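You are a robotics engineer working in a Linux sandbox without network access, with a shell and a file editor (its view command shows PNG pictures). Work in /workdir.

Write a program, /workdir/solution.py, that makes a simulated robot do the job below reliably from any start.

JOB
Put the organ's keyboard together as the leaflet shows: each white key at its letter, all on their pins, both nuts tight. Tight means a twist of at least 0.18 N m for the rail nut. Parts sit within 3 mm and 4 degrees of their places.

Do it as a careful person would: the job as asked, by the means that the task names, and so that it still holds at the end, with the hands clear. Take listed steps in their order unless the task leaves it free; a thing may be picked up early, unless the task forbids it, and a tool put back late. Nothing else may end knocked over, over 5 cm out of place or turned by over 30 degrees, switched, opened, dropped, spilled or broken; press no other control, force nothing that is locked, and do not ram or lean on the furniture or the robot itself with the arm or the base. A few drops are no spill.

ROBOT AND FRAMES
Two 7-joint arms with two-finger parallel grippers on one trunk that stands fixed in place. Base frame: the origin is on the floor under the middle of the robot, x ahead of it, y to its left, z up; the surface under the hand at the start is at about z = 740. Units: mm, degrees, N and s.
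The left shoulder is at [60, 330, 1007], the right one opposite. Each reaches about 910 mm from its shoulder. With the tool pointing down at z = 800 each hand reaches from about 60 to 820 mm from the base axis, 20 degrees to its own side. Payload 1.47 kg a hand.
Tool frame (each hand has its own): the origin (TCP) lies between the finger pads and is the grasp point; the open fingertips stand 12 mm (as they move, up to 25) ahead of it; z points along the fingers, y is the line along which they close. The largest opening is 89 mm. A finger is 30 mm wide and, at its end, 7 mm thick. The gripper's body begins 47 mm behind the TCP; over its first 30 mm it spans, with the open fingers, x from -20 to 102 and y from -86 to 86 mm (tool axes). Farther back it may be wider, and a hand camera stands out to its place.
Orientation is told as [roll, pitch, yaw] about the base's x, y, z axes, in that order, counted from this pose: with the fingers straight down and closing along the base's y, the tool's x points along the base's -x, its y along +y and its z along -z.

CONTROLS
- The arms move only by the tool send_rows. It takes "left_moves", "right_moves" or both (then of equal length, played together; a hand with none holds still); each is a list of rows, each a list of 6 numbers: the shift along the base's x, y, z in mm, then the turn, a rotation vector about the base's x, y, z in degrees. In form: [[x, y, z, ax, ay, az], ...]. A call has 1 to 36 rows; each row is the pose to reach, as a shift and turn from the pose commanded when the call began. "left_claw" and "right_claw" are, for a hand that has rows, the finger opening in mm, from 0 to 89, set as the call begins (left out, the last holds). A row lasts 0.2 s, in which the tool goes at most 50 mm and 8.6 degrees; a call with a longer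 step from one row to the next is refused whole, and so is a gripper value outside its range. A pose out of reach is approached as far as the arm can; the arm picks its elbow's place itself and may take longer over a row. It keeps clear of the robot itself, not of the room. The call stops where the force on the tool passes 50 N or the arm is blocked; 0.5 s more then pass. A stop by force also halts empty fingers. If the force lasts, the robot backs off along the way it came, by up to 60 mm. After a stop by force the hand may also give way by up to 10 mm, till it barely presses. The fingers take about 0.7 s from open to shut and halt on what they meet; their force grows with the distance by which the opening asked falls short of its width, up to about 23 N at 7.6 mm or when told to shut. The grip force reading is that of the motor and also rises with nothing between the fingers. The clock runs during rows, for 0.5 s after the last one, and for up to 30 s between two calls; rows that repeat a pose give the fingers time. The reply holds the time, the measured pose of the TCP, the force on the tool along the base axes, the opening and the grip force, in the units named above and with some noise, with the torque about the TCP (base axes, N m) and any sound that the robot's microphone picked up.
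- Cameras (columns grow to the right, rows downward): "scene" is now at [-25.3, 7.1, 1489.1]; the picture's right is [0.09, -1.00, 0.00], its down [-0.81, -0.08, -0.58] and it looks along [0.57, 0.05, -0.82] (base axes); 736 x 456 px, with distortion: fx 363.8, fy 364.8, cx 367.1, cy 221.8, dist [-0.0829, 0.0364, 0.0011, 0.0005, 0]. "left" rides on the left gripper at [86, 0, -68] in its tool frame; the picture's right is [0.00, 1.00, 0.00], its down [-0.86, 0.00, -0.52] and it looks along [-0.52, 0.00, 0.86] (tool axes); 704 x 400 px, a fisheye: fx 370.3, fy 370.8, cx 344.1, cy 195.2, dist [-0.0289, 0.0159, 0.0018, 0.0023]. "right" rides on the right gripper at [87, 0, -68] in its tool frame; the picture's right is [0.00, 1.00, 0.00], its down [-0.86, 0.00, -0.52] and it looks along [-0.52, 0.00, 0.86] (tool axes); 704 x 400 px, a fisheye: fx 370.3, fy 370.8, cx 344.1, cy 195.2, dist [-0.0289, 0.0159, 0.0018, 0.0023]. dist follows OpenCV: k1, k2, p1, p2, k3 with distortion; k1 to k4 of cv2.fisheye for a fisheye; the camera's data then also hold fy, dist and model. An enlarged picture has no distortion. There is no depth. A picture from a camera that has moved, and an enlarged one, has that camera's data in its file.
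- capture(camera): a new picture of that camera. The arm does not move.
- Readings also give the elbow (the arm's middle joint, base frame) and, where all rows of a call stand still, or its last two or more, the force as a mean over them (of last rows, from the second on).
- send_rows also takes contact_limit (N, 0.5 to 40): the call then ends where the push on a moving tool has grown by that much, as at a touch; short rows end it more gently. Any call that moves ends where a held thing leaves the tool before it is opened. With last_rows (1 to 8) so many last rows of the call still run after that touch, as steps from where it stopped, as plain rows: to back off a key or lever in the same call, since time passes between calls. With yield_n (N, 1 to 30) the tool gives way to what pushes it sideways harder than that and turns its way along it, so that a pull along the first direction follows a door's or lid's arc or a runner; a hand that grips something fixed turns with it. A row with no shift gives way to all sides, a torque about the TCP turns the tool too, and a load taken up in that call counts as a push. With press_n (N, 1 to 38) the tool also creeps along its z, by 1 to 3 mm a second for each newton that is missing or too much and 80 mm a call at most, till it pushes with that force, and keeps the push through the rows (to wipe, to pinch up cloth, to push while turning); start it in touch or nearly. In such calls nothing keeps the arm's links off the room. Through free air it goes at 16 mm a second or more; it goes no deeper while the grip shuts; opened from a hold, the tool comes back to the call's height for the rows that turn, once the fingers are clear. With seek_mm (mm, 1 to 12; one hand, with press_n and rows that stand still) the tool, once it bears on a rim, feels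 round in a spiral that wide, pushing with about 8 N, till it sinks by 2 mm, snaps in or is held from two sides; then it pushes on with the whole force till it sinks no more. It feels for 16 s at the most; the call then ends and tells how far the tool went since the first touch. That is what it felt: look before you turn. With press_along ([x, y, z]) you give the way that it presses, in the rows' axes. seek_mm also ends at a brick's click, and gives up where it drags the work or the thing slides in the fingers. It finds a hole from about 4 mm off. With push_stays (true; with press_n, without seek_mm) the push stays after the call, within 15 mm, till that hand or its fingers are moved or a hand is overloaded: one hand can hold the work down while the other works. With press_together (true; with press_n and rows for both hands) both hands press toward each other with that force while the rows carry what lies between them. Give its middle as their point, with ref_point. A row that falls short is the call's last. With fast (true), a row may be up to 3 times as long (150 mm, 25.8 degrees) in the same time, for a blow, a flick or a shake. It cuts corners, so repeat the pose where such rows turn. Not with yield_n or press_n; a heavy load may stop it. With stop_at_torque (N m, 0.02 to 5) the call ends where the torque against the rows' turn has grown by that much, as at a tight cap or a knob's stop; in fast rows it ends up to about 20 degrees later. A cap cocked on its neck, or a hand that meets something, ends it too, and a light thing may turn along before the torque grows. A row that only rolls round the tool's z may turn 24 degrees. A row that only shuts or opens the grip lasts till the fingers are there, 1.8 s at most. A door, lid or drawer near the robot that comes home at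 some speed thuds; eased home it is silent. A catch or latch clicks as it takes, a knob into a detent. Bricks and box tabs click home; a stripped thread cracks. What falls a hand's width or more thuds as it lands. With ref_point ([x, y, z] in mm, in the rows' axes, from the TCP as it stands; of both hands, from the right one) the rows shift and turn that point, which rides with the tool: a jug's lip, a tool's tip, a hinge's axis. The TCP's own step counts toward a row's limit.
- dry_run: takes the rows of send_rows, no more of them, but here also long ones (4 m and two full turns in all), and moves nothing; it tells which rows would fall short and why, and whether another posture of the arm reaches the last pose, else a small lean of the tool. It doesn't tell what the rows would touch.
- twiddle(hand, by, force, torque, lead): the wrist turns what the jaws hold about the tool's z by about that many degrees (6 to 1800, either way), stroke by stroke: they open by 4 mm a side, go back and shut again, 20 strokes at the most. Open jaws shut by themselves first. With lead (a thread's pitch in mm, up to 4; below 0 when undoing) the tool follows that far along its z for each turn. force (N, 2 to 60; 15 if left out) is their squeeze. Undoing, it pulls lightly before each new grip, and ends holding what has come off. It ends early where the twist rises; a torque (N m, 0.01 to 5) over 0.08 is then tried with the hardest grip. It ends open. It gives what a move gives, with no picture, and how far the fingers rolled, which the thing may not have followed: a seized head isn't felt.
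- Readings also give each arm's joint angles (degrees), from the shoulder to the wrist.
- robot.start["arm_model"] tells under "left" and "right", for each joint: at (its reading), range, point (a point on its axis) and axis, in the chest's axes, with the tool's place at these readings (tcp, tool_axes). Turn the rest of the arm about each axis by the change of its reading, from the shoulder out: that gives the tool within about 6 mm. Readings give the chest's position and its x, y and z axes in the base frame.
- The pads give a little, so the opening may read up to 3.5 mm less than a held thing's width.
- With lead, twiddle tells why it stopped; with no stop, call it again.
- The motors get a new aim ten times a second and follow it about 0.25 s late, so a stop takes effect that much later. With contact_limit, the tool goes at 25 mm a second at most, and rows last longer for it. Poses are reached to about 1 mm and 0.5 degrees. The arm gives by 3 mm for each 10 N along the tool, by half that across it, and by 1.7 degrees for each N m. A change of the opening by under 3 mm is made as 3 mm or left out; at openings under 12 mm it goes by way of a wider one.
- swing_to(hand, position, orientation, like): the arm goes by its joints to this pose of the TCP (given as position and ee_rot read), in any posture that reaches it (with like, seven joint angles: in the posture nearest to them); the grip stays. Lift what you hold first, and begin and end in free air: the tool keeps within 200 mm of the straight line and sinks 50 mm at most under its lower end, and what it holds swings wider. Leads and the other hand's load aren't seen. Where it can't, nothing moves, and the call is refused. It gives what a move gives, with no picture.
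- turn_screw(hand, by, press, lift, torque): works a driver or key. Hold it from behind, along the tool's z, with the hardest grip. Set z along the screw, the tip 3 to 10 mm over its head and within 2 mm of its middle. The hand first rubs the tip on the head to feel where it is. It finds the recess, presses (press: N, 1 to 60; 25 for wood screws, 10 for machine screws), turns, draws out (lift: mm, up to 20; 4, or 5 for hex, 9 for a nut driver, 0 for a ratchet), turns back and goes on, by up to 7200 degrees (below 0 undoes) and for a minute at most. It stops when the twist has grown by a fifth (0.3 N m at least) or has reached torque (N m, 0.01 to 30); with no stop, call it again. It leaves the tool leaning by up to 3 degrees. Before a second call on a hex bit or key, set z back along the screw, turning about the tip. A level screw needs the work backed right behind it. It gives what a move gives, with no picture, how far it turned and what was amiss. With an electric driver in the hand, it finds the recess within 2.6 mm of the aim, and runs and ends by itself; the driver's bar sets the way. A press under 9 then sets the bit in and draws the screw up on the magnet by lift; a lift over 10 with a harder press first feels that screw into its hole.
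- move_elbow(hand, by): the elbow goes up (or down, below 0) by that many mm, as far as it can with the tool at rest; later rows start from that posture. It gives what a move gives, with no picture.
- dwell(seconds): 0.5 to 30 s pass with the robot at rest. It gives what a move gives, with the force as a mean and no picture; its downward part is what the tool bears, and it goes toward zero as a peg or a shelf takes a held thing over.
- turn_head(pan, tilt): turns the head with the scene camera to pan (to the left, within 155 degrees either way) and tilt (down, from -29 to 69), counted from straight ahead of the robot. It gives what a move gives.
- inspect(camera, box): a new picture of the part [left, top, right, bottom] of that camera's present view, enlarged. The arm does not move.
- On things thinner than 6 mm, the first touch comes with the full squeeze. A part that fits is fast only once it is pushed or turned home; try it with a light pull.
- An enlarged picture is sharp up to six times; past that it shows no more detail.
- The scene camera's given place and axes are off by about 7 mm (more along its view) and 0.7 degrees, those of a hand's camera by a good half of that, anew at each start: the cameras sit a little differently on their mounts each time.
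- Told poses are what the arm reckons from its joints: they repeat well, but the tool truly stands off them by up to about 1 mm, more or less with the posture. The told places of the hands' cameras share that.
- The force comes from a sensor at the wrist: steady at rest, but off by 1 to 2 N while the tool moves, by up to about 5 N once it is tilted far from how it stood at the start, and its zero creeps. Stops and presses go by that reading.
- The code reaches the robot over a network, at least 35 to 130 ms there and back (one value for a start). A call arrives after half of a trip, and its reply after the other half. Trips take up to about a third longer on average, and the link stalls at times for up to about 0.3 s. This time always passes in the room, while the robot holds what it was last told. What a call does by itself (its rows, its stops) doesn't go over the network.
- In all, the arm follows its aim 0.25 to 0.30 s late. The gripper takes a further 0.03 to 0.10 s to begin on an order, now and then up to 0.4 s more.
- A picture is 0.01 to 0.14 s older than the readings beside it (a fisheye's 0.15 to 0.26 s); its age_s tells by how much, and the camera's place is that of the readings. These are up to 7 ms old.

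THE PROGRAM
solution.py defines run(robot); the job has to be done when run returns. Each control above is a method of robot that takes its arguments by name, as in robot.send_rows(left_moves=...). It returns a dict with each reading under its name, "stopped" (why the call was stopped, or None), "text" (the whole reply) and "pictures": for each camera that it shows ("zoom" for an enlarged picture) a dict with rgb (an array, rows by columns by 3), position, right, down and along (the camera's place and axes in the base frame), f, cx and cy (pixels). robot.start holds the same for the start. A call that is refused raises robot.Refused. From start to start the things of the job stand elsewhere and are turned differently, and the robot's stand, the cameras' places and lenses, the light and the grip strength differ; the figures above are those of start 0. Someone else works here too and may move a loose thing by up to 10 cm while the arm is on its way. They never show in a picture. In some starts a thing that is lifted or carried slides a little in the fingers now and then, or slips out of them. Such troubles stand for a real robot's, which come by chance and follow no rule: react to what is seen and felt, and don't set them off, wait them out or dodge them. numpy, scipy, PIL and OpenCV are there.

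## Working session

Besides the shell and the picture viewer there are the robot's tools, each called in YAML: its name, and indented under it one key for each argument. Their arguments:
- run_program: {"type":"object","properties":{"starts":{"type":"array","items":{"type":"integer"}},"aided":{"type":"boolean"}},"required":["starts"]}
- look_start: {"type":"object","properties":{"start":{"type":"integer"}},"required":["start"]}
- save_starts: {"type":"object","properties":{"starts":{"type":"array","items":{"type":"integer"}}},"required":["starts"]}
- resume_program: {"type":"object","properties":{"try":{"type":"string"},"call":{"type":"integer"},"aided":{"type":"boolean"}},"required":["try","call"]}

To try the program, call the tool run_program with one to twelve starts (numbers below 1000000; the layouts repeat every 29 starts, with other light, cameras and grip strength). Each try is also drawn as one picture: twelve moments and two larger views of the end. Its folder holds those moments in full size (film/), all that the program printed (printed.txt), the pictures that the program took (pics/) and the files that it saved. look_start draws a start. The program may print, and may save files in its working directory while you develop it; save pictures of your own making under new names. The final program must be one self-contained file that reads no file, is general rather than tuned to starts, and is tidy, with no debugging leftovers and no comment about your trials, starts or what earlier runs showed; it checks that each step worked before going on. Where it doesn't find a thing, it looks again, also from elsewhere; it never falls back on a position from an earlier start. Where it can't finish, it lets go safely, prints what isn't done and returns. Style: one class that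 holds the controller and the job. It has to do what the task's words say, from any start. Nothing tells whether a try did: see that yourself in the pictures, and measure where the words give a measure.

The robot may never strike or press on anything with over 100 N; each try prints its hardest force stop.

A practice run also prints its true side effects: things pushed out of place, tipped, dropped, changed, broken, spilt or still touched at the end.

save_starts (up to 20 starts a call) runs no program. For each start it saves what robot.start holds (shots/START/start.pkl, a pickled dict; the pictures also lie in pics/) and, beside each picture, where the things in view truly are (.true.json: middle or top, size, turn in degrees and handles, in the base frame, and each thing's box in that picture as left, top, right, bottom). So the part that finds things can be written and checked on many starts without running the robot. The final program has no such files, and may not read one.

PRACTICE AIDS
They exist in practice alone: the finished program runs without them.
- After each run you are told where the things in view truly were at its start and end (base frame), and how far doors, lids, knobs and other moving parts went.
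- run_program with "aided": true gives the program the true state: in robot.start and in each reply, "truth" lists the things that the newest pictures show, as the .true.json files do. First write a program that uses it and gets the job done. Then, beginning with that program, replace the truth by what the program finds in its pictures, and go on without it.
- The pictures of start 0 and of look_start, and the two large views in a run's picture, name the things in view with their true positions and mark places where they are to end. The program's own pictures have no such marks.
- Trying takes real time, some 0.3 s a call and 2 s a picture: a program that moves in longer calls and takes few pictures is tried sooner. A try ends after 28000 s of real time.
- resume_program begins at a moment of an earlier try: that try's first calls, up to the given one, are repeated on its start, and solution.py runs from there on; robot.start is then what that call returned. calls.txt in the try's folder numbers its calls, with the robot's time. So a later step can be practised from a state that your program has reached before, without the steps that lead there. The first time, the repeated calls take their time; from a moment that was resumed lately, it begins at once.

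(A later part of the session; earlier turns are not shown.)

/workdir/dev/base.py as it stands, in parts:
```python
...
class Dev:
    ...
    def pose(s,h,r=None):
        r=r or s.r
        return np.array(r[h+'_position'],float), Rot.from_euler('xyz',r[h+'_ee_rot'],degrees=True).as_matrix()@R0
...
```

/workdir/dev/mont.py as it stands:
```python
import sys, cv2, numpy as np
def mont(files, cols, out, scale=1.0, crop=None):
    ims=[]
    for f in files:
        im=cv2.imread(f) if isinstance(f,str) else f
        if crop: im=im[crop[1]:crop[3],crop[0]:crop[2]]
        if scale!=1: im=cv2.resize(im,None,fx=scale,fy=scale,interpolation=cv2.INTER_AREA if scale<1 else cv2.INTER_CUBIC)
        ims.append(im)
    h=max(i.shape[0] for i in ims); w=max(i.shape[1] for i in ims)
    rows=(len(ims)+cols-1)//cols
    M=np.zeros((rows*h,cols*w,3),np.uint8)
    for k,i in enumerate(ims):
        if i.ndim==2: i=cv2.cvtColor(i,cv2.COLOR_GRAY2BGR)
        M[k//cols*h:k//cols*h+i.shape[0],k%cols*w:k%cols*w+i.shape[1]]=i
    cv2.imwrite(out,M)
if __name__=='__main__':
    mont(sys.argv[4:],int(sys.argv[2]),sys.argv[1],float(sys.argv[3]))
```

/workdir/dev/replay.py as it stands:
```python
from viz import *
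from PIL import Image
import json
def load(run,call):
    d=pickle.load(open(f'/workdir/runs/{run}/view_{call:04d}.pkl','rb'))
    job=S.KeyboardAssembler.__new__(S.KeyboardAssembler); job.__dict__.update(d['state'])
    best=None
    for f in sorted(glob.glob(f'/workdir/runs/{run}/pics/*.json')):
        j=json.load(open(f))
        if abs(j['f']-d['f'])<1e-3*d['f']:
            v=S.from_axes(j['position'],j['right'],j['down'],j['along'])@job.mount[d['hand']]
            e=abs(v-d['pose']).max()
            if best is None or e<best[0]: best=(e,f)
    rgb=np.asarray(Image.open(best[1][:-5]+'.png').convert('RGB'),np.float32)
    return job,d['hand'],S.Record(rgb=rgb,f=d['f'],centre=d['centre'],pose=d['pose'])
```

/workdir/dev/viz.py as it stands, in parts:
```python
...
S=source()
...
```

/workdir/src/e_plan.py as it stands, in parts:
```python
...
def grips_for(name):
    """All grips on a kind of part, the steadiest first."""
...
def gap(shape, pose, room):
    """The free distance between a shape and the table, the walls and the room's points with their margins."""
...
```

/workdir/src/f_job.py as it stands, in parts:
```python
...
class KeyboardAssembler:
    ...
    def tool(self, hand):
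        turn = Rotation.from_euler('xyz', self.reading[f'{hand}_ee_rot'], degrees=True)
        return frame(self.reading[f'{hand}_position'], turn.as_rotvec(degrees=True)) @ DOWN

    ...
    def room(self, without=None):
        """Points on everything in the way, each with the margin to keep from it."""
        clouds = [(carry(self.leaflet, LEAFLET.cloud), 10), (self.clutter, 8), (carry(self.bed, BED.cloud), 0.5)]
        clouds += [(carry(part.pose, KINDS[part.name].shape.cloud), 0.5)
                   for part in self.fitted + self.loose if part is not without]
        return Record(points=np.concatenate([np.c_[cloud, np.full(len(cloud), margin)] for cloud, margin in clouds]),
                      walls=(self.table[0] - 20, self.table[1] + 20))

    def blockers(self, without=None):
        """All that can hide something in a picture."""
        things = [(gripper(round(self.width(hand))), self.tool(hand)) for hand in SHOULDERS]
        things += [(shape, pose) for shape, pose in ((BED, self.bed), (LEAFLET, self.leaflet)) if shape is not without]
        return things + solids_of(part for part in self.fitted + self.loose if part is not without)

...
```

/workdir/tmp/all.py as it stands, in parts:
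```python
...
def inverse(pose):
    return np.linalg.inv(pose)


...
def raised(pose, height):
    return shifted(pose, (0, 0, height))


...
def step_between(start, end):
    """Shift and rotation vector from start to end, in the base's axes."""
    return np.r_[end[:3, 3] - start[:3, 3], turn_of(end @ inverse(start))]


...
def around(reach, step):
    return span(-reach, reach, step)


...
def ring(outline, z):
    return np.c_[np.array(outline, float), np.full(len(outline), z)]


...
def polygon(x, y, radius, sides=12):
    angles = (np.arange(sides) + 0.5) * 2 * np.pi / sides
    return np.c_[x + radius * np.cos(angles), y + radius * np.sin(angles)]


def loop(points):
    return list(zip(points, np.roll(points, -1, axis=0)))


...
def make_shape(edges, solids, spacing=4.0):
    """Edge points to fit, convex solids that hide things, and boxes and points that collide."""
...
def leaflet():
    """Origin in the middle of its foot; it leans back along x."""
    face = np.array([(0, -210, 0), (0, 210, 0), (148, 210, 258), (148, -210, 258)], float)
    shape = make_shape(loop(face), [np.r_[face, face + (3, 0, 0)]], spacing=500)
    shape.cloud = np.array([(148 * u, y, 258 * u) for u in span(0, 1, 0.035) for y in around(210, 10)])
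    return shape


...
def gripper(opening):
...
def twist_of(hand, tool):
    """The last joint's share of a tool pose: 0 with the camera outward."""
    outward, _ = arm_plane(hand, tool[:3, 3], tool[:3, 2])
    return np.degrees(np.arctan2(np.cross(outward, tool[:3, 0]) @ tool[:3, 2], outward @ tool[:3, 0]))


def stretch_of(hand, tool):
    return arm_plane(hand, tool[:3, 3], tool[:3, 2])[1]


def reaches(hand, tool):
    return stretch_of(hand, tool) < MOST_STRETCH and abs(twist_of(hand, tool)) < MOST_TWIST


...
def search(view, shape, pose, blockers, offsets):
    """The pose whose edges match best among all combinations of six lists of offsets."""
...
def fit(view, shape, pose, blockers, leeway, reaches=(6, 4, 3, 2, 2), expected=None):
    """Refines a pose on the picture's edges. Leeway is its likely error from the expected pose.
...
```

```bash
cd /workdir; grep -v "move_elbow\|bed_in" runs/019_start0/log.txt | cut -c1-200 | head -60; echo ======; grep -v "move_elbow\|bed_in\|   fit" runs/019_start3/log.txt | cut -c1-220
```

```text
    swing_to 2 [-28, -42, 11, 104, 8, 117, -15] -> [0, -41, 0, 105, 0, 116, 0] [ 0.  -0.9  0. ]
   fit 0013 bed:0.85/505
   fit 0016 bed:0.76/503
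   fit 0018 bed:0.79/590
   fit 0021 bed:0.78/600
[21 t=36 real=34] calibrate: left bed [739.92 -50.53 740.    -0.31] mount [-1.59  1.05  2.32] [-0.17  0.4   0.54]
   fit 0027 bed:0.75/606
   fit 0029 bed:0.77/512
   fit 0031 bed:0.77/575
   fit 0033 bed:0.82/492
[33 t=66 real=58] calibrate: right bed [740.36 -49.87 740.01   0.06] mount [-0.53 -1.71 11.31] [-0.21 -0.05  0.  ]
    swing_to 38 [76, -54, -23, 102, -23, 127, 47] -> [0, -40, 0, 104, 0, 116, 0] [0.8 0.5 0.6]
[38 t=76 real=89] take_stock: G[669, 376]0.93 D[528, 285]0.92 F[606, -540]0.91 A[582, -425]0.90 wide C[595, -229]0.90 B[595, 224]0.89 C[571, -332]0.88 E[551, 134]0.85 rail[507, 439]0.94 strip[380, -36
--- key C (call 38)
   fit 0040 C:0.90/129 D:0.62 E:0.60 F:0.53 G:0.41 A:0.38 B:0.27 wide C:0.59
   fit 0045 C:0.89/76
[45 t=112 real=114] pick_up: C right hold -80 pitch 0 skew 0 twist 9 direct True width 13.2 slid [ 0.61 -0.15 -0.59 -0.07 -0.08 -0.08] [-1, 19, 1, 120, 0, 42, 10]
   fit 0047 C:0.91/82 bed:0.61/311
[50 t=119 real=123] settle: [ 0.31  0.07 -0.63  0.31 -0.38 -0.09] [28, 60, 7, 50, -6, 71, 34]
[51 t=122 real=126] lower: left 0.1 F [0.2, -0.1, 0.5] stop False
   fit 0055 bed:0.69/455
   fit 0055 C:0.90/128 C:0.89
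[55 t=127 real=131] find_on_seat: C [-0.32  0.39 -0.16 -0.32 -0.01  0.26]
--- key D (call 55)
   fit 0060 D:0.91/140 E:0.42 F:0.30 G:0.47 A:0.52 B:0.44 wide C:0.29
   fit 0066 D:0.83/84
[66 t=148 real=152] pick_up: D left hold -80 pitch 0 skew 0 twist -14 direct True width 13.2 slid [ 0.38  0.78 -0.28 -0.04  0.07  0.43] [-23, 14, 30, 129, -11, 40, 22]
   STOP 68 stopped in row 5 (left hand): the held thing left the tool; the commanded pose is now the measured one
key D: the D part slipped out of the fingers
[80 t=157 real=184] take_stock: G[669, 376]0.93 wide C[595, -229]0.93 F[606, -540]0.90 A[582, -425]0.90 B[595, 224]0.89 E[551, 134]0.86 wide C[471, 300]0.45 rail[507, 439]0.93 strip[380, -36]0.73 blac
--- key D (call 80)
[88 t=180 real=222] take_stock: G[669, 376]0.93 wide C[595, -229]0.92 F[606, -540]0.91 A[582, -425]0.90 B[595, 224]0.89 E[551, 134]0.86 wide C[471, 300]0.43 rail[507, 439]0.93 strip[380, -36]0.74 blac
[96 t=202 real=259] take_stock: E[551, 134]0.95 G[669, 377]0.94 A[582, -426]0.91 F[606, -540]0.90 wide C[595, -229]0.89 B[595, 225]0.89 wide C[470, 301]0.59 rail[506, 440]0.93 strip[380, -36]0.75 blac
[104 t=225 real=296] take_stock: F[606, -540]0.93 A[582, -425]0.91 G[670, 376]0.91 B[596, 224]0.90 wide C[595, -229]0.89 E[552, 134]0.74 wide C[472, 300]0.45 rail[508, 440]0.84 strip[381, -36]0.72 bla
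key D: no D part is in sight
[112 t=247 real=336] take_stock: G[669, 376]0.93 F[606, -539]0.91 A[582, -425]0.91 B[595, 224]0.91 wide C[595, -229]0.89 E[551, 134]0.86 wide C[471, 300]0.44 rail[507, 439]0.94 strip[380, -36]0.73 bla
--- key D (call 112)
[120 t=270 real=375] take_stock: G[669, 376]0.93 F[606, -539]0.91 A[582, -425]0.91 B[595, 224]0.90 wide C[595, -229]0.89 E[551, 134]0.86 wide C[471, 301]0.43 rail[507, 439]0.95 strip[380, -36]0.73 bla
[128 t=292 real=414] take_stock: G[669, 376]0.94 E[551, 134]0.94 B[595, 225]0.92 A[582, -426]0.90 F[606, -540]0.89 wide C[594, -229]0.87 wide C[470, 301]0.55 rail[506, 440]0.93 strip[380, -36]0.75 bla
[136 t=315 real=454] take_stock: F[606, -539]0.94 G[670, 376]0.91 A[582, -425]0.91 B[596, 224]0.89 wide C[595, -229]0.89 E[552, 134]0.77 wide C[471, 300]0.43 rail[508, 440]0.85 strip[381, -36]0.71 bla
key D: no D part is in sight
[144 t=338 real=493] take_stock: G[669, 376]0.93 B[595, 224]0.92 F[606, -540]0.90 A[582, -425]0.90 wide C[595, -229]0.89 E[551, 134]0.86 wide C[471, 301]0.45 rail[507, 439]0.93 strip[380, -36]0.74 bla
--- key D (call 144)
[152 t=360 real=529] take_stock: G[669, 376]0.93 F[606, -540]0.90 B[595, 224]0.90 A[582, -425]0.90 wide C[595, -229]0.89 E[551, 134]0.86 wide C[471, 300]0.43 rail[507, 439]0.94 strip[380, -36]0.74 bla
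[160 t=382 real=567] take_stock: E[550, 134]0.95 G[669, 376]0.93 A[582, -426]0.92 B[595, 225]0.92 F[606, -540]0.90 wide C[594, -229]0.90 wide C[470, 301]0.57 rail[506, 440]0.93 strip[380, -36]0.75 bla
[168 t=406 real=608] take_stock: F[606, -540]0.93 G[670, 376]0.92 A[582, -425]0.92 wide C[595, -229]0.92 B[596, 224]0.90 E[552, 134]0.77 rail[508, 440]0.88 strip[381, -36]0.71 black[633, 181]0.81 blac
key D: no D part is in sight
[176 t=432 real=648] take_stock: G[669, 376]0.93 F[606, -540]0.91 A[582, -425]0.91 B[595, 224]0.88 wide C[595, -229]0.87 E[551, 134]0.86 wide C[471, 300]0.45 rail[507, 439]0.93 strip[380, -36]0.73 bla
--- key D (call 176)
[184 t=455 real=685] take_stock: G[669, 376]0.93 A[582, -425]0.91 F[606, -539]0.91 B[595, 224]0.88 wide C[595, -229]0.86 E[551, 134]0.86 wide C[471, 301]0.44 rail[507, 439]0.94 strip[380, -36]0.73 bla
[192 t=476 real=722] take_stock: E[550, 134]0.95 G[669, 376]0.93 B[595, 225]0.90 A[582, -426]0.90 F[606, -540]0.90 wide C[594, -229]0.88 wide C[470, 301]0.56 rail[506, 440]0.94 strip[380, -36]0.74 bla
[200 t=499 real=759] take_stock: F[606, -540]0.94 wide C[595, -229]0.93 A[582, -425]0.92 G[670, 376]0.92 B[596, 224]0.89 E[552, 134]0.77 wide C[471, 300]0.43 rail[508, 440]0.87 strip[381, -36]0.71 bla
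key D: no D part is in sight
[208 t=522 real=795] take_stock: G[669, 376]0.93 F[606, -540]0.91 B[595, 224]0.90 A[582, -425]0.90 wide C[595, -229]0.90 E[551, 134]0.86 wide C[471, 300]0.44 rail[507, 439]0.94 strip[380, -36]0.73 bla
--- key D (call 208)
[216 t=545 real=831] take_stock: G[669, 376]0.93 B[595, 224]0.91 F[606, -540]0.90 A[582, -425]0.90 wide C[595, -229]0.90 E[551, 134]0.86 wide C[471, 300]0.44 rail[507, 439]0.93 strip[380, -36]0.73 bla
[224 t=567 real=866] take_stock: E[551, 134]0.95 G[669, 376]0.93 B[595, 225]0.91 A[582, -426]0.90 F[606, -540]0.90 wide C[595, -229]0.89 wide C[470, 301]0.55 rail[506, 440]0.93 strip[380, -36]0.75 bla
[232 t=590 real=902] take_stock: F[606, -540]0.94 G[670, 376]0.91 A[582, -425]0.91 wide C[595, -229]0.90 B[596, 224]0.90 E[552, 134]0.74 wide C[471, 300]0.44 rail[508, 440]0.84 strip[381, -36]0.70 bla
key D: no D part is in sight
Giving up: the key D could not be fitted. Not done: key D, key E, key F, key G, key A, key B, key wide C, black key 1, black key 2, black key 3, black key 4, black key 5, front strip, hold-down rail, 
======
    swing_to 3 [28, -42, -11, 104, -8, 117, 16] -> [0, -41, 0, 105, 0, 116, 0] [ 0.1 -0.4 -0.5]
[22 t=37 real=35] calibrate: left bed [740.06  49.68 740.     0.06] mount [-1.73  1.58  5.57] [0.16 0.11 0.09]
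    swing_to 27 [-37, -43, 14, 104, 11, 118, -21] -> [0, -40, 0, 104, 0, 116, 0] [ 0.2 -0.3 -0.1]
[36 t=71 real=63] calibrate: right bed [739.98  50.29 740.     0.05] mount [2.2  2.42 1.56] [-0.07  0.04 -0.02]
    swing_to 41 [63, -49, -21, 102, -19, 123, 38] -> [0, -40, 0, 104, 0, 116, 0] [ 1.3  0.  -0.5]
[41 t=81 real=94] take_stock: E[483, 191]0.95 A[697, -333]0.91 D[531, 389]0.90 wide C[616, -136]0.89 C[593, -230]0.88 G[555, 557]0.87 B[552, 330]0.86 F[536, -418]0.84 rail[801, 244]0.80 strip[412, 80]0.64 black[772, -161
--- key C (call 41)
[48 t=117 real=119] pick_up: C right hold -80 pitch 16 skew 0 twist 14 direct True width 13.3 slid [ 0.75  0.12  0.2  -0.03  0.06  0.07] [3, 17, 8, 128, -16, 21, 26]
[52 t=123 real=128] settle: [ 0.22 -0.31  0.05  0.22 -0.44  0.22] [38, 62, 7, 50, -19, 58, 49]
[53 t=127 real=131] lower: left 2.2 F [0.0, 1.0, 2.1] stop False
[57 t=131 real=137] find_on_seat: C [-0.24  0.33 -0.73 -0.23  0.31  0.44]
--- key D (call 57)
[67 t=152 real=155] pick_up: D left hold -80 pitch 0 skew 0 twist 9 direct True width 13.3 slid [-0.64 -0.19  0.05  0.06  0.01 -0.11] [-2, 13, -5, 127, 2, 40, -11]
[70 t=158 real=163] settle: [-0.21 -0.28 -0.14 -0.21 -0.01 -0.74] [17, 41, 4, 81, -3, 57, 22]
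[71 t=162 real=166] lower: left 0.0 F [-0.1, -0.1, -0.2] stop False
[75 t=166 real=172] find_on_seat: D [ 0.46 -0.38 -0.44  0.46 -0.27  0.44]
--- key E (call 75)
[82 t=179 real=185] pick_up: E left hold -80 pitch 0 skew 0 twist -39 direct True width 13.3 slid [ 0.05 -0.17 -0.09  0.01 -0.03 -0.12] [17, 9, 2, 133, 0, 38, 39]
[89 t=187 real=196] settle: [ 0.17 -0.52  0.27  0.17  0.19  0.53] [19, 44, 5, 77, -4, 59, 24]
[90 t=191 real=199] lower: left 0.2 F [-0.3, 0.1, 0.1] stop False
[94 t=195 real=203] find_on_seat: E [-0.09 -0.27 -0.25 -0.09  0.02  0.53]
--- key F (call 94)
[105 t=218 real=226] pick_up: F right hold -92 pitch 0 skew 0 twist -101 direct True width 12.1 slid [-0.51 -0.12  0.14 -0.02 -0.33 -0.09] [31, 21, -45, 125, 22, 42, -117]
[110 t=226 real=237] settle: [-0.41 -0.34  0.05 -0.41  0.14  0.49] [46, 64, -28, 46, 26, 74, 25]
[111 t=229 real=240] lower: left 0.4 F [-0.1, 0.4, -0.4] stop False
[115 t=233 real=244] find_on_seat: F [ 0.2  -0.28 -0.22  0.2   0.12  0.46]
--- key G (call 115)
    swing_to 120 [56, -48, -20, 103, -17, 121, 33] -> [0, -40, 0, 104, 0, 116, 0] [1.1 0.3 0.4]
[127 t=259 real=264] pick_up: G left hold -80 pitch 0 skew 0 twist -125 direct True width 12.1 slid [-0.21 -0.17  0.02  0.03 -0.34 -0.06] [-15, 25, -10, 110, 6, 45, 121]
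[131 t=268 real=275] settle: [ 0.08 -0.33  0.07  0.08  0.37 -0.25] [13, 49, 20, 71, -17, 63, 34]
[132 t=272 real=278] lower: left -0.2 F [0.5, 0.5, 0.4] stop False
[136 t=276 real=283] find_on_seat: G [-0.22  0.05 -0.18 -0.22  0.04  0.38]
--- key A (call 136)
[147 t=298 real=304] pick_up: A right hold -80 pitch 0 skew 0 twist -7 direct True width 12.1 slid [ 0.34  0.04 -0.61  0.02  0.14 -0.05] [0, 41, -1, 84, 0, 56, -7]
[154 t=309 real=319] settle: [-0.42  0.01  0.02 -0.42  0.37  0.56] [28, 55, 4, 58, -3, 68, 31]
[155 t=312 real=323] lower: left -0.1 F [-0.1, 0.1, -0.4] stop False
[159 t=316 real=329] find_on_seat: A [-0.05  0.01 -0.37 -0.04  0.2   0.42]
--- key B (call 159)
[169 t=336 real=345] pick_up: B left hold -80 pitch 0 skew 0 twist 2 direct True width 12.1 slid [-0.1  -0.09  0.25  0.   -0.25 -0.07] [-2, 16, 2, 124, -1, 40, -1]
[172 t=342 real=352] settle: [ 0.32 -0.19  0.49  0.33 -0.42 -0.02] [26, 54, 6, 59, -6, 67, 33]
[173 t=345 real=355] lower: left -0.1 F [0.4, 0.3, -0.5] stop False
[177 t=349 real=361] find_on_seat: B [ 0.1   0.11 -0.8   0.1  -0.15  0.51]
--- key wide C (call 177)
[187 t=371 real=380] pick_up: wide C right hold -80 pitch 0 skew 0 twist 19 direct True width 22.2 slid [ 0.08 -0.06 -0.4  -0.01 -0.01 -0.09] [25, 32, -7, 99, 5, 50, 16]
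[190 t=376 real=388] settle: [ 0.26 -0.18  0.28  0.27 -0.21 -0.73] [29, 48, -4, 70, 3, 62, 25]
[191 t=379 real=392] lower: left -0.4 F [-0.2, 0.3, -0.4] stop False
[195 t=383 real=397] find_on_seat: wide C [ 0.02 -0.22 -1.01  0.02  0.37  0.48]
--- black key 1 (call 195)
    swing_to 199 [28, -43, -11, 104, -8, 117, 16] -> [0, -40, 0, 104, 0, 116, 0] [0.5 1.  0.6]
[207 t=405 real=418] pick_up: black left hold -60 pitch 0 skew 0 twist 27 direct True width 11.3 slid [-0.49  0.02 -0.51 -0.15  0.31  0.04] [-7, 34, -4, 93, 2, 52, -29]
[210 t=413 real=430] settle: [ 0.31  0.04 -0.3   0.31  0.22 -0.34] [18, 44, 1, 74, -1, 62, 19]
[211 t=417 real=434] lower: left 0.1 F [0.4, 0.1, 0.1] stop False
[215 t=421 real=439] find_on_seat: black [-0.17  0.27 -0.21 -0.17  0.09 -0.45]
--- black key 2 (call 215)
[222 t=433 real=453] pick_up: black left hold -60 pitch 0 skew 0 twist -18 direct True width 11.3 slid [ 0.1  -0.26 -1.2   0.45  0.37 -0.05] [10, 42, -2, 79, 1, 59, 17]
[225 t=439 real=460] settle: [-0.11  0.17  0.12 -0.11 -0.21  0.19] [19, 46, 2, 72, -2, 62, 22]
[226 t=443 real=463] lower: left -0.1 F [0.1, 0.2, -0.4] stop False
[230 t=447 real=468] find_on_seat: black [ 0.01  0.73  0.53  0.02  0.18 -0.34]
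--- black key 3 (call 230)
[240 t=466 real=486] pick_up: black right hold -88 pitch 0 skew 0 twist 9 direct True width 11.3 slid [1.28 0.06 0.   0.01 1.64 0.08] [7, 30, 8, 101, -5, 50, 12]
black key 3: the black part has slid too far in the fingers
[245 t=482 real=501] lower: left 2.3 F [-0.3, -0.2, 0.3] stop True
[258 t=490 real=517] take_stock: rail[801, 244]0.85 strip[412, 80]0.70 black[772, -161]0.86 black[507, -290]0.84 black[462, -121]0.76 nut[870, -231]0.74 nut[641, -400]0.74 clutter 0
--- black key 3 (call 258)
[266 t=511 real=532] pick_up: black left hold -60 pitch 0 skew 0 twist -49 direct True width 11.3 slid [-0.23 -0.15  1.94  0.14 -1.37 -0.05] [34, 34, 19, 96, -14, 52, 58]
[274 t=522 real=543] settle: [-0.05  0.07 -0.6  -0.05  0.53 -0.64] [16, 49, 13, 67, -12, 64, 30]
[275 t=525 real=547] lower: left 0.4 F [0.4, 0.7, 0.0] stop False
[279 t=529 real=552] find_on_seat: black [-0.53  0.04 -0.64 -0.53  0.32 -0.1 ]
--- black key 4 (call 279)
[289 t=548 real=568] pick_up: black right hold -72 pitch 0 skew 0 twist 16 direct True width 11.3 slid [ 0.61  0.39 -0.52 -0.53  0.74 -0.02] [8, 12, -4, 128, 1, 41, 15]
[293 t=561 real=580] settle: [ 0.13 -0.44  0.9   0.13 -0.24  0.64] [21, 59, 21, 50, -20, 72, -142]
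[294 t=564 real=583] lower: left 0.1 F [0.2, 0.0, 0.6] stop False
[298 t=569 real=587] find_on_seat: black [-0.49 -0.12  0.37 -0.48  0.35  0.72]
--- black key 5 (call 298)
[306 t=584 real=598] pick_up: black right hold -46 pitch 8 skew 0 twist -60 direct False width 11.7 slid [-0.75  0.06 -0.28  0.03 -0.61  0.01] [8, 62, 8, 45, 0, 68, -60]
[308 t=594 real=607] lower: left 1.0 F [0.0, -0.4, -0.2] stop True
--- black key 5 (call 310)
[318 t=613 real=621] pick_up: black right hold -60 pitch 0 skew 0 twist -64 direct True width 11.3 slid [-0.01  0.2   0.03 -0.23  0.08 -0.02] [38, 8, -12, 132, 2, 39, -66]
[321 t=619 real=627] settle: [-0.16 -0.15 -0.38 -0.16 -0.38 -0.09] [36, 59, -19, 50, 18, 73, 21]
[322 t=623 real=630] lower: left 0.5 F [0.1, 0.0, -0.4] stop False
[326 t=627 real=635] find_on_seat: black [-0.52  0.16 -0.1  -0.52  0.28 -0.09]
--- front strip (call 326)
    swing_to 331 [48, -45, -18, 103, -14, 120, 28] -> [0, -40, 0, 104, 0, 116, 0] [-1.2 -1.3 -0.1]
[339 t=668 real=675] pick_up: strip left hold 0 pitch 0 skew 0 twist -38 direct True width 10.1 slid [-1.87 -0.06  0.66  0.    0.06 -0.1 ] [10, 8, 26, 136, -5, 38, 42]
[344 t=675 real=682] settle: [ 0.11  0.36  0.07 -0.25  0.36 -0.62] [22, 31, 8, 99, -6, 50, 122]
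[345 t=678 real=684] lower: left -0.4 F [0.1, -0.1, -0.8] stop False
[349 t=682 real=688] find_on_seat: strip [-0.32  0.79 -0.07 -0.39  0.79 -0.42]
--- hold-down rail (call 349)
[357 t=701 real=704] pick_up: rail left hold 0 pitch 35 skew 15 twist 86 direct False width 17.9 slid [-0.39 -0.2  -1.54  0.58 -1.12 -0.83] [-14, 70, 27, 44, 11, 64, -88]
[360 t=711 real=714] lower: left 4.4 F [0.2, 0.7, 0.2] stop True
--- hold-down rail (call 362)
[370 t=731 real=731] pick_up: rail left hold 25 pitch -8 skew 0 twist -80 direct True width 17.9 slid [ 0.94 -0.06 -0.1   0.03 -0.04  0.01] [10, 12, 12, 131, 9, 39, 75]
[377 t=740 real=741] settle: [ 0.07 -0.02  1.17  1.2  -0.01  0.73] [17, 57, 3, 52, 6, 69, 107]
[378 t=743 real=743] lower: left 15.4 F [-0.2, 0.3, -0.7] stop True
[382 t=747 real=747] find_on_seat: rail [-0.12 -1.13 -0.14  0.33 -1.13 -0.13]
--- left nut (call 382)
left nut: the nut part does not lie in the fingers as it should
[395 t=779 real=775] lower: left 4.0 F [-0.2, 0.1, -0.8] stop True
    swing_to 401 [25, -42, -10, 104, -7, 117, 14] -> [0, -40, 0, 104, 0, 116, 0] [-0.1  0.2  0.3]
[409 t=790 real=786] take_stock: nut[870, -231]0.75 nut[461, -119]0.73 clutter 72
--- left nut (call 409)
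[416 t=809 real=800] pick_up: nut left hold 0 pitch 0 skew 0 twist 132 direct True width 24.6 slid [ 0.07 -0.1   1.84  0.18 -0.44 -0.05] [57, 35, -11, 94, 8, 52, -137]
[419 t=815 real=808] settle: [ 0.13 -0.15 -0.3   0.21  0.03 -0.3 ] [25, 54, -23, 56, 22, 74, -116]
[420 t=818 real=810] lower: left 4.2 F [0.5, 1.7, -0.9] stop True
[424 t=822 real=814] find_on_seat: nut [-0.16 -0.28  0.85 -0.22 -0.39  0.85]
stroke 59.793183425996176 24.6 [-2.5  1.   0.6 -0. ] [-1.    2.1   0.3   0.02] None -119.65268131103088
stroke 59.459850092662805 24.6 [-2.8   1.    1.1   0.01] [-3.2   2.2   0.1   0.03] None -119.6524097784244
stroke 59.126516759329434 24.6 [-2.2   1.    0.6  -0.01] [-0.1  1.9  0.1 -0. ] None -119.75209932753687
stroke 58.79318342599606 24.6 [-2.7   0.5   0.6   0.01] [-4.6   3.    1.2   0.02] None -119.75209932753687
stroke 58.45985009266269 24.6 [-1.9  0.8  0.8 -0. ] [-0.7   2.1   0.1   0.03] None -119.7524280655741
stroke 58.12651675932932 24.6 [-1.8   0.7   0.5   0.01] [-3.5   1.4   0.8   0.03] None -119.75186437365117
stroke 57.79318342599595 24.6 [-2.8  0.6  0.6 -0. ] [-5.3   3.3   1.3   0.02] None -119.7515911792708
stroke 57.45985009266258 24.6 [-1.8  0.9  0.  -0. ] [-3.5   1.8  -0.3   0.01] None -119.55240977842438
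stroke 57.126516759329206 24.6 [-2.4   0.8   0.5   0.01] [-0.2   2.3  -0.1   0.01] None -119.8520620734479
stroke 56.793183425995835 24.6 [-1.6   1.1   0.5  -0.01] [-4.1   2.4   1.1   0.03] None -119.45209932753691
stroke 56.459850092662464 24.6 [-2.4  0.8  0.5 -0. ] [-4.8   1.6   0.7   0.03] None -119.45169509700195
stroke 56.12651675932909 24.6 [-2.2  1.2  0.8 -0. ] [-3.7   1.8   1.1   0.03] None -119.85240977842439
stroke 55.79318342599572 24.6 [-1.4   0.3   0.3   0.02] [-2.7   1.2   0.5   0.02] None -119.45209932753691
stroke 55.45985009266235 24.6 [-2.9  1.   0.7 -0. ] [-2.9   2.2  -0.2   0.01] None -119.85169509700192
stroke 55.12651675932898 24.6 [-1.8   0.5   0.4   0.01] [-4.2   2.    0.8   0.02] None -119.6524097784244
stroke 54.79318342599561 24.6 [-0.2   2.2   0.    0.01] [-0.9   3.5  -0.1   0.02] None -119.95223098734695
stroke 54.459850092662236 24.6 [-1.9  1.3  0.5 -0. ] [-3.7   2.1   1.2   0.03] None -119.85209932753689
   STOP 498 stopped in row 20 (left hand): the torque grew by the amount asked; the commanded pose is now the measured one
stroke 54.126516759328865 25.0 [-2.7  1.1  0.7 -0. ] [ 1.    0.3   0.1  -0.03] stopped in row 20 (left hand): the torque grew by the amount asked; the commanded pose is now the measured one -118.35160983287776
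stroke 53.793183425995494 24.6 [-0.6  -0.2   0.9   0.04] [ 0.2  -0.5  -0.1   0.28] None -119.15079977099205
--- right nut (call 504)
right nut: no hand can get at the nut part
[515 t=1050 real=1033] take_stock: nut[870, -231]0.76 clutter 64
--- right nut (call 515)
right nut: no hand can get at the nut part
[523 t=1054 real=1041] take_stock: nut[870, -231]0.75 clutter 64
--- right nut (call 523)
right nut: no hand can get at the nut part
[531 t=1058 real=1048] take_stock: nut[870, -231]0.76 clutter 64
--- right nut (call 531)
right nut: no hand can get at the nut part
[539 t=1062 real=1054] take_stock: nut[870, -231]0.74 clutter 64
--- right nut (call 539)
right nut: no hand can get at the nut part
[547 t=1066 real=1062] take_stock: nut[870, -231]0.73 clutter 64
--- right nut (call 547)
right nut: no hand can get at the nut part
Giving up: the right nut could not be fitted. Not done: right nut.
```

```bash
cd /workdir && grep -n "fit" runs/019_start3/log.txt | sed -n '/nut/p' | head; ls runs/019_start0/pics | sed -n 30,60p | tr '\n' ' '; ls runs/019_start3/fit_03[89]* runs/019_start3/fit_04*; ls runs/019_start3/pics | tail -16 | tr '\n' ' '
```

```text
238:   fit 0387 nut:0.67/93
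240:   fit 0392 nut:0.44/92 nut:0.42 nut:0.37
245:   fit 0411 nut:0.67/92
246:   fit 0416 nut:0.45/92 nut:0.30 nut:0.22
248:   fit 0418 nut:0.64/92 nut:0.52 nut:0.36 bed:0.87/120
254:   fit 0424 nut:0.74 nut:0.75/92
296:Giving up: the right nut could not be fitted. Not done: right nut.
035_zoom.png 037_zoom.json 037_zoom.png 040_zoom.json 040_zoom.png 042_zoom.json 042_zoom.png 052_zoom.json 052_zoom.png 058_zoom.json 058_zoom.png 061_zoom.json 061_zoom.png 070_zoom.json 070_zoom.png 077_zoom.json 077_zoom.png 084_zoom.json 084_zoom.png 093_zoom.json 093_zoom.png 094_zoom.json 094_zoom.png 095_zoom.json 095_zoom.png 096_zoom.json 096_zoom.png 097_zoom.json 097_zoom.png 098_zoom.json 098_zoom.png runs/019_start3/fit_0382.jpg
runs/019_start3/fit_0387.jpg
runs/019_start3/fit_0392.jpg
runs/019_start3/fit_0411.jpg
runs/019_start3/fit_0416.jpg
runs/019_start3/fit_0418.jpg
runs/019_start3/fit_0424.jpg
runs/019_start3/fit_0427.jpg
591_zoom.json 591_zoom.png 593_zoom.json 593_zoom.png 594_zoom.json 594_zoom.png 595_zoom.json 595_zoom.png 596_zoom.json 596_zoom.png 597_zoom.json 597_zoom.png 598_zoom.json 598_zoom.png 599_zoom.json 599_zoom.png 
```

```bash
cd /workdir && python3 - <<'E'
import sys; sys.path.insert(0,'dev')
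from mont import mont
import cv2
r='runs/019_start3/'
ims=[cv2.resize(cv2.imread(r+f'fit_{c}.jpg'),(470,470),interpolation=cv2.INTER_AREA) for c in ('0387','0392','0416','0418')]
ims.append(cv2.resize(cv2.imread(r+'pics/596_zoom.png'),(470,470),interpolation=cv2.INTER_AREA))
ims.append(cv2.resize(cv2.imread('runs/019_start0/pics/097_zoom.png'),(470,470),interpolation=cv2.INTER_AREA))
mont(ims,3,'tmp/m.png')
E
```

```text
(no output)
```

View /workdir/tmp/m.png

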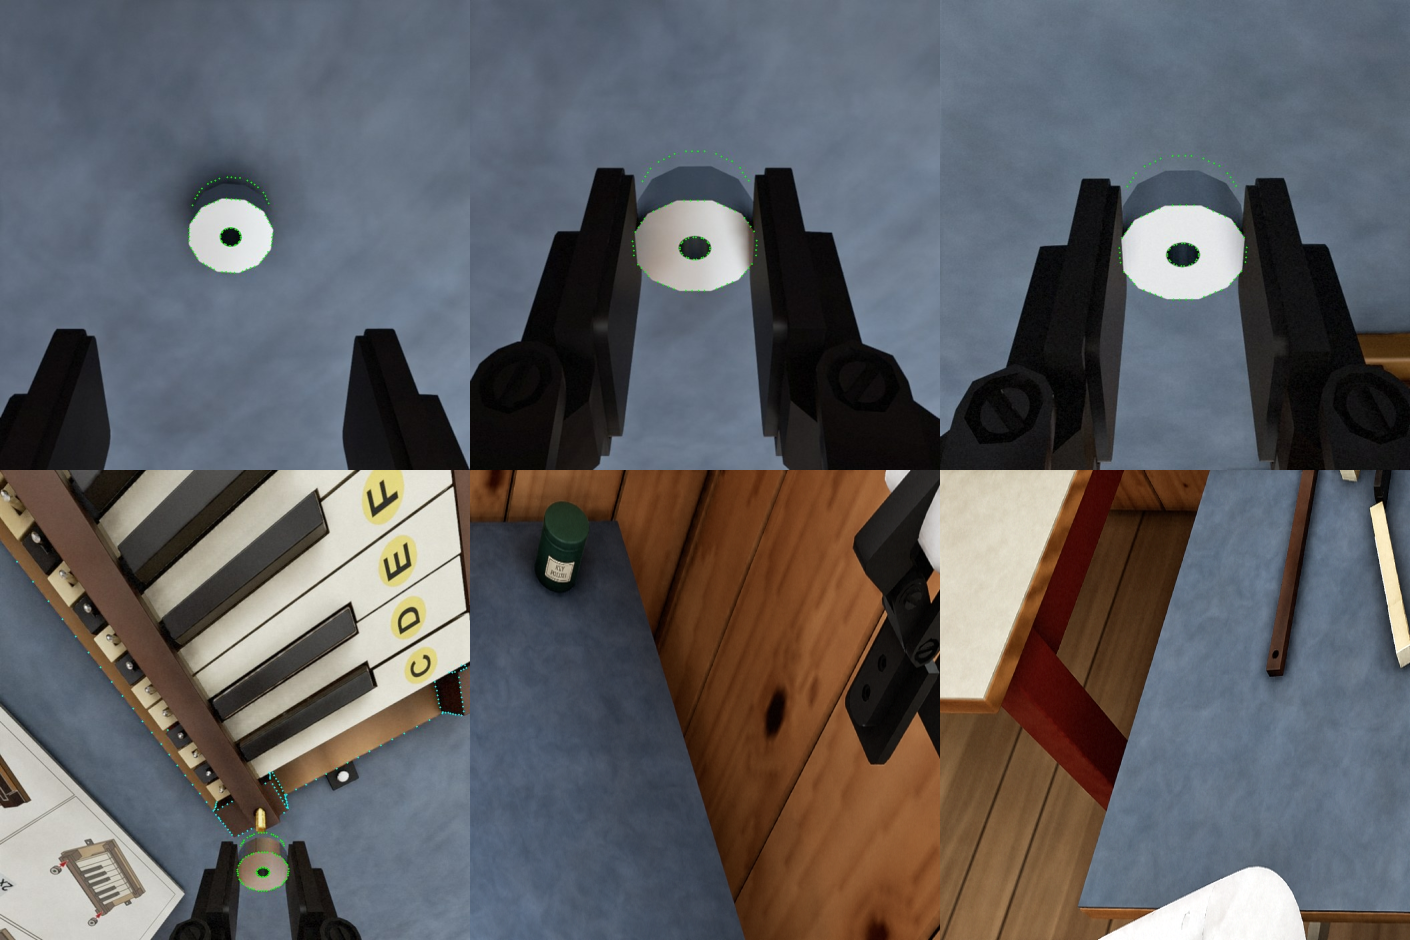

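View /workdir/runs/019_start3/film.png

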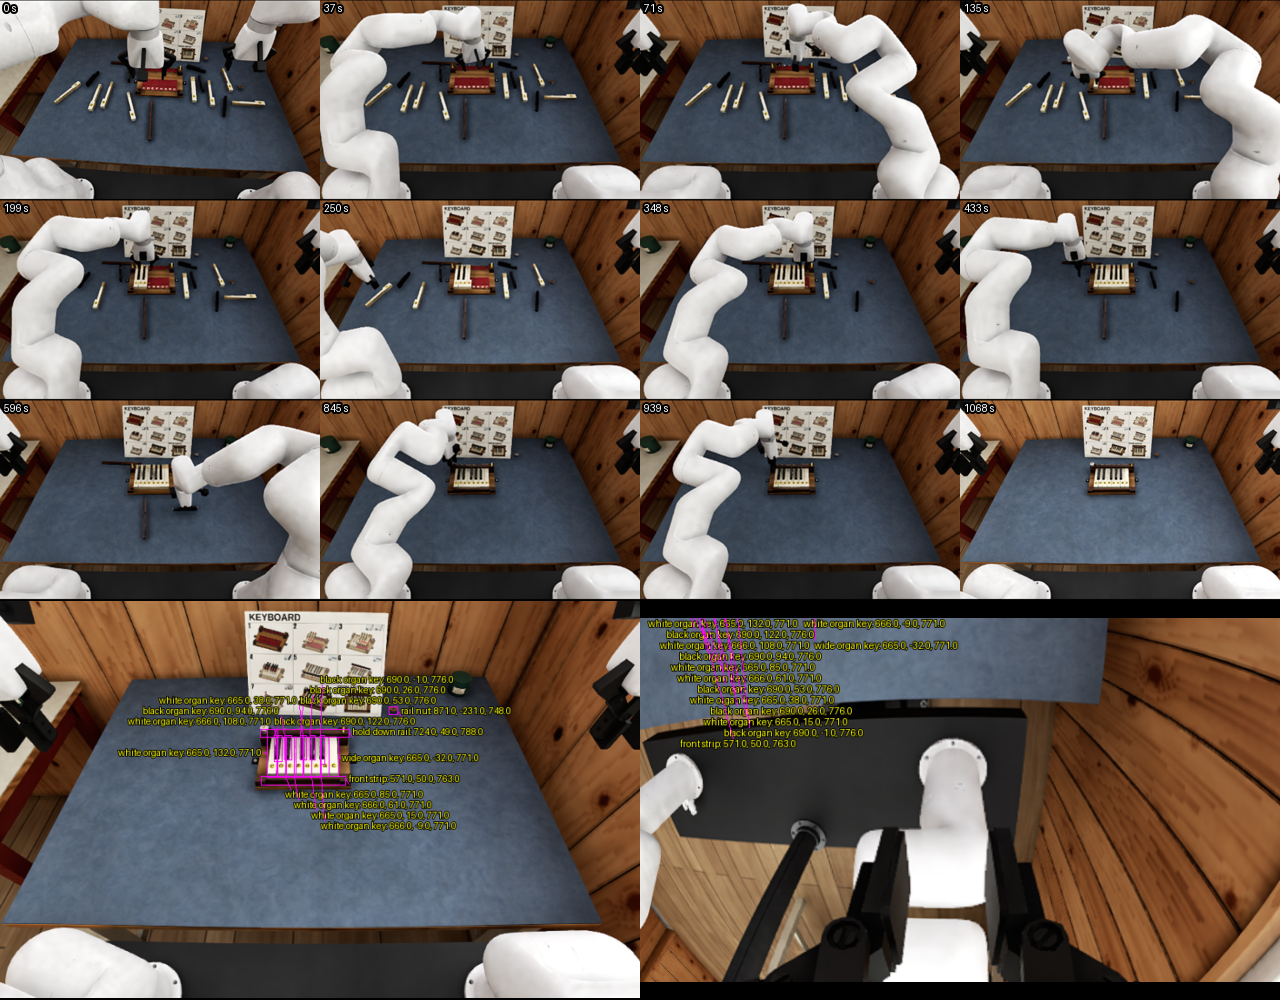

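```bash
cd /workdir && cat >> dev/replay.py <<'E'
def state(run,call):
    job=S.KeyboardAssembler.__new__(S.KeyboardAssembler); job.__dict__.update(pickle.load(open(f'/workdir/runs/{run}/state_{call:04d}.pkl','rb'))); return job
E
cat > dev/t4.py <<'E'
from replay import *
job=state('019_start3',504); part=job.loose[0]; room=job.room()
print(job.leaflet[:3,3],job.table,job.clutter.min(0),job.clutter.max(0))
for g in S.grips_for('nut'):
    t=part.pose@g.pose
    if S.reaches('right',t): print(g.pitch,round(S.twist_of('right',t)),round(S.stretch_of('right',t)),S.reaches('right',S.raised(t,70)),round(S.stretch_of('right',S.raised(t,70))),S.gap(S.gripper(50),S.raised(t,70),room).round(1) if 0 else round(S.gap(S.gripper(50),S.raised(t,70),room),1),round(S.gap(S.gripper(34),t,room),1))
for c in (392,416,387,424):
    job,hand,view=load('019_start3',c)
    for z0 in (0,2,3,4,5,6):
        o=S.polygon(0,0,12.7)
        sh=S.make_shape(S.loop(S.ring(o,z0))+S.loop(S.ring(o,16))+S.loop(S.ring(S.polygon(0,0,3.1),16)),[np.r_[S.ring(o,z0),S.ring(o,16)]])
        if job.held: p=job.tool(hand)@S.inverse(job.held.grip)
        elif c==387: p=min(job.loose,key=lambda q:np.linalg.norm(q.pose[:3,3]-job.tool(hand)[:3,3])).pose
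        else: continue
        p=S.search(view,sh,p,job.blockers()[:2],(S.around(5,1),S.around(4,1),S.STILL,S.STILL,S.STILL,S.around(15,3)))
        f=S.fit(view,sh,p,job.blockers()[:2],(2,2,1,1,1,5))
        print(c,z0,round(f.support,2),S.step_between(p,f.pose))
E
python3 dev/t4.py
```

```text
[854.15  20.79 743.22] (array([ 201., -594.]), array([1062.,  693.])) [ 936. -486.  815.] [ 978. -438.  815.]
-35 152 616 True 612 12.1 -0.3
35 17 612 True 607 1.9 -10.0
35 -28 616 True 612 12.1 -2.2
-45 -158 591 True 582 3.3 -12.3
-45 145 595 True 587 15.2 -12.3
45 64 626 True 621 -1.2 -10.0
45 22 591 True 582 3.3 -10.0
45 -35 595 True 587 15.2 -0.3
-45 -116 626 True 621 -1.2 -12.3
392 0 0.45 [-0.06  0.86 -0.62 -0.24 -0.21 -0.12]
392 2 0.45 [-0.06  0.86 -0.62 -0.24 -0.21 -0.12]
392 3 0.45 [-0.06  0.86 -0.62 -0.24 -0.21 -0.12]
392 4 0.45 [-0.06  0.89 -0.65 -0.22 -0.22 -0.12]
392 5 0.65 [ 0.01  1.43 -1.07  0.2  -0.24 -0.08]
392 6 0.45 [-0.24 -0.08  0.17 -0.57  0.41 -0.23]
416 0 0.43 [ 1.17 -0.11 -1.22 -0.19  0.15  0.34]
416 2 0.43 [ 1.21 -0.11 -1.26 -0.2   0.13  0.35]
416 3 0.43 [ 1.21 -0.11 -1.26 -0.19  0.12  0.34]
416 4 0.44 [ 1.31 -0.13 -1.35 -0.22  0.06  0.38]
416 5 0.66 [ 2.01 -0.14 -1.89 -0.26 -0.49  0.4 ]
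416 6 0.44 [ 0.17 -0.11 -0.38 -0.4   0.74  0.29]
387 0 0.65 [ 0.02 -0.58  1.12  1.06  0.   -0.85]
387 2 0.66 [-0.08 -0.68  1.24  0.9   0.28 -0.83]
387 3 0.57 [ 0.    0.01  0.44  1.72  0.08 -0.65]
387 4 0.68 [ 0.03 -0.07  0.54  1.63  0.02 -0.76]
387 5 0.8 [ 0.   -0.86  1.45  0.7   0.05 -0.9 ]
387 6 0.71 [ 0.   -1.31  1.96  0.13 -0.   -0.84]
```

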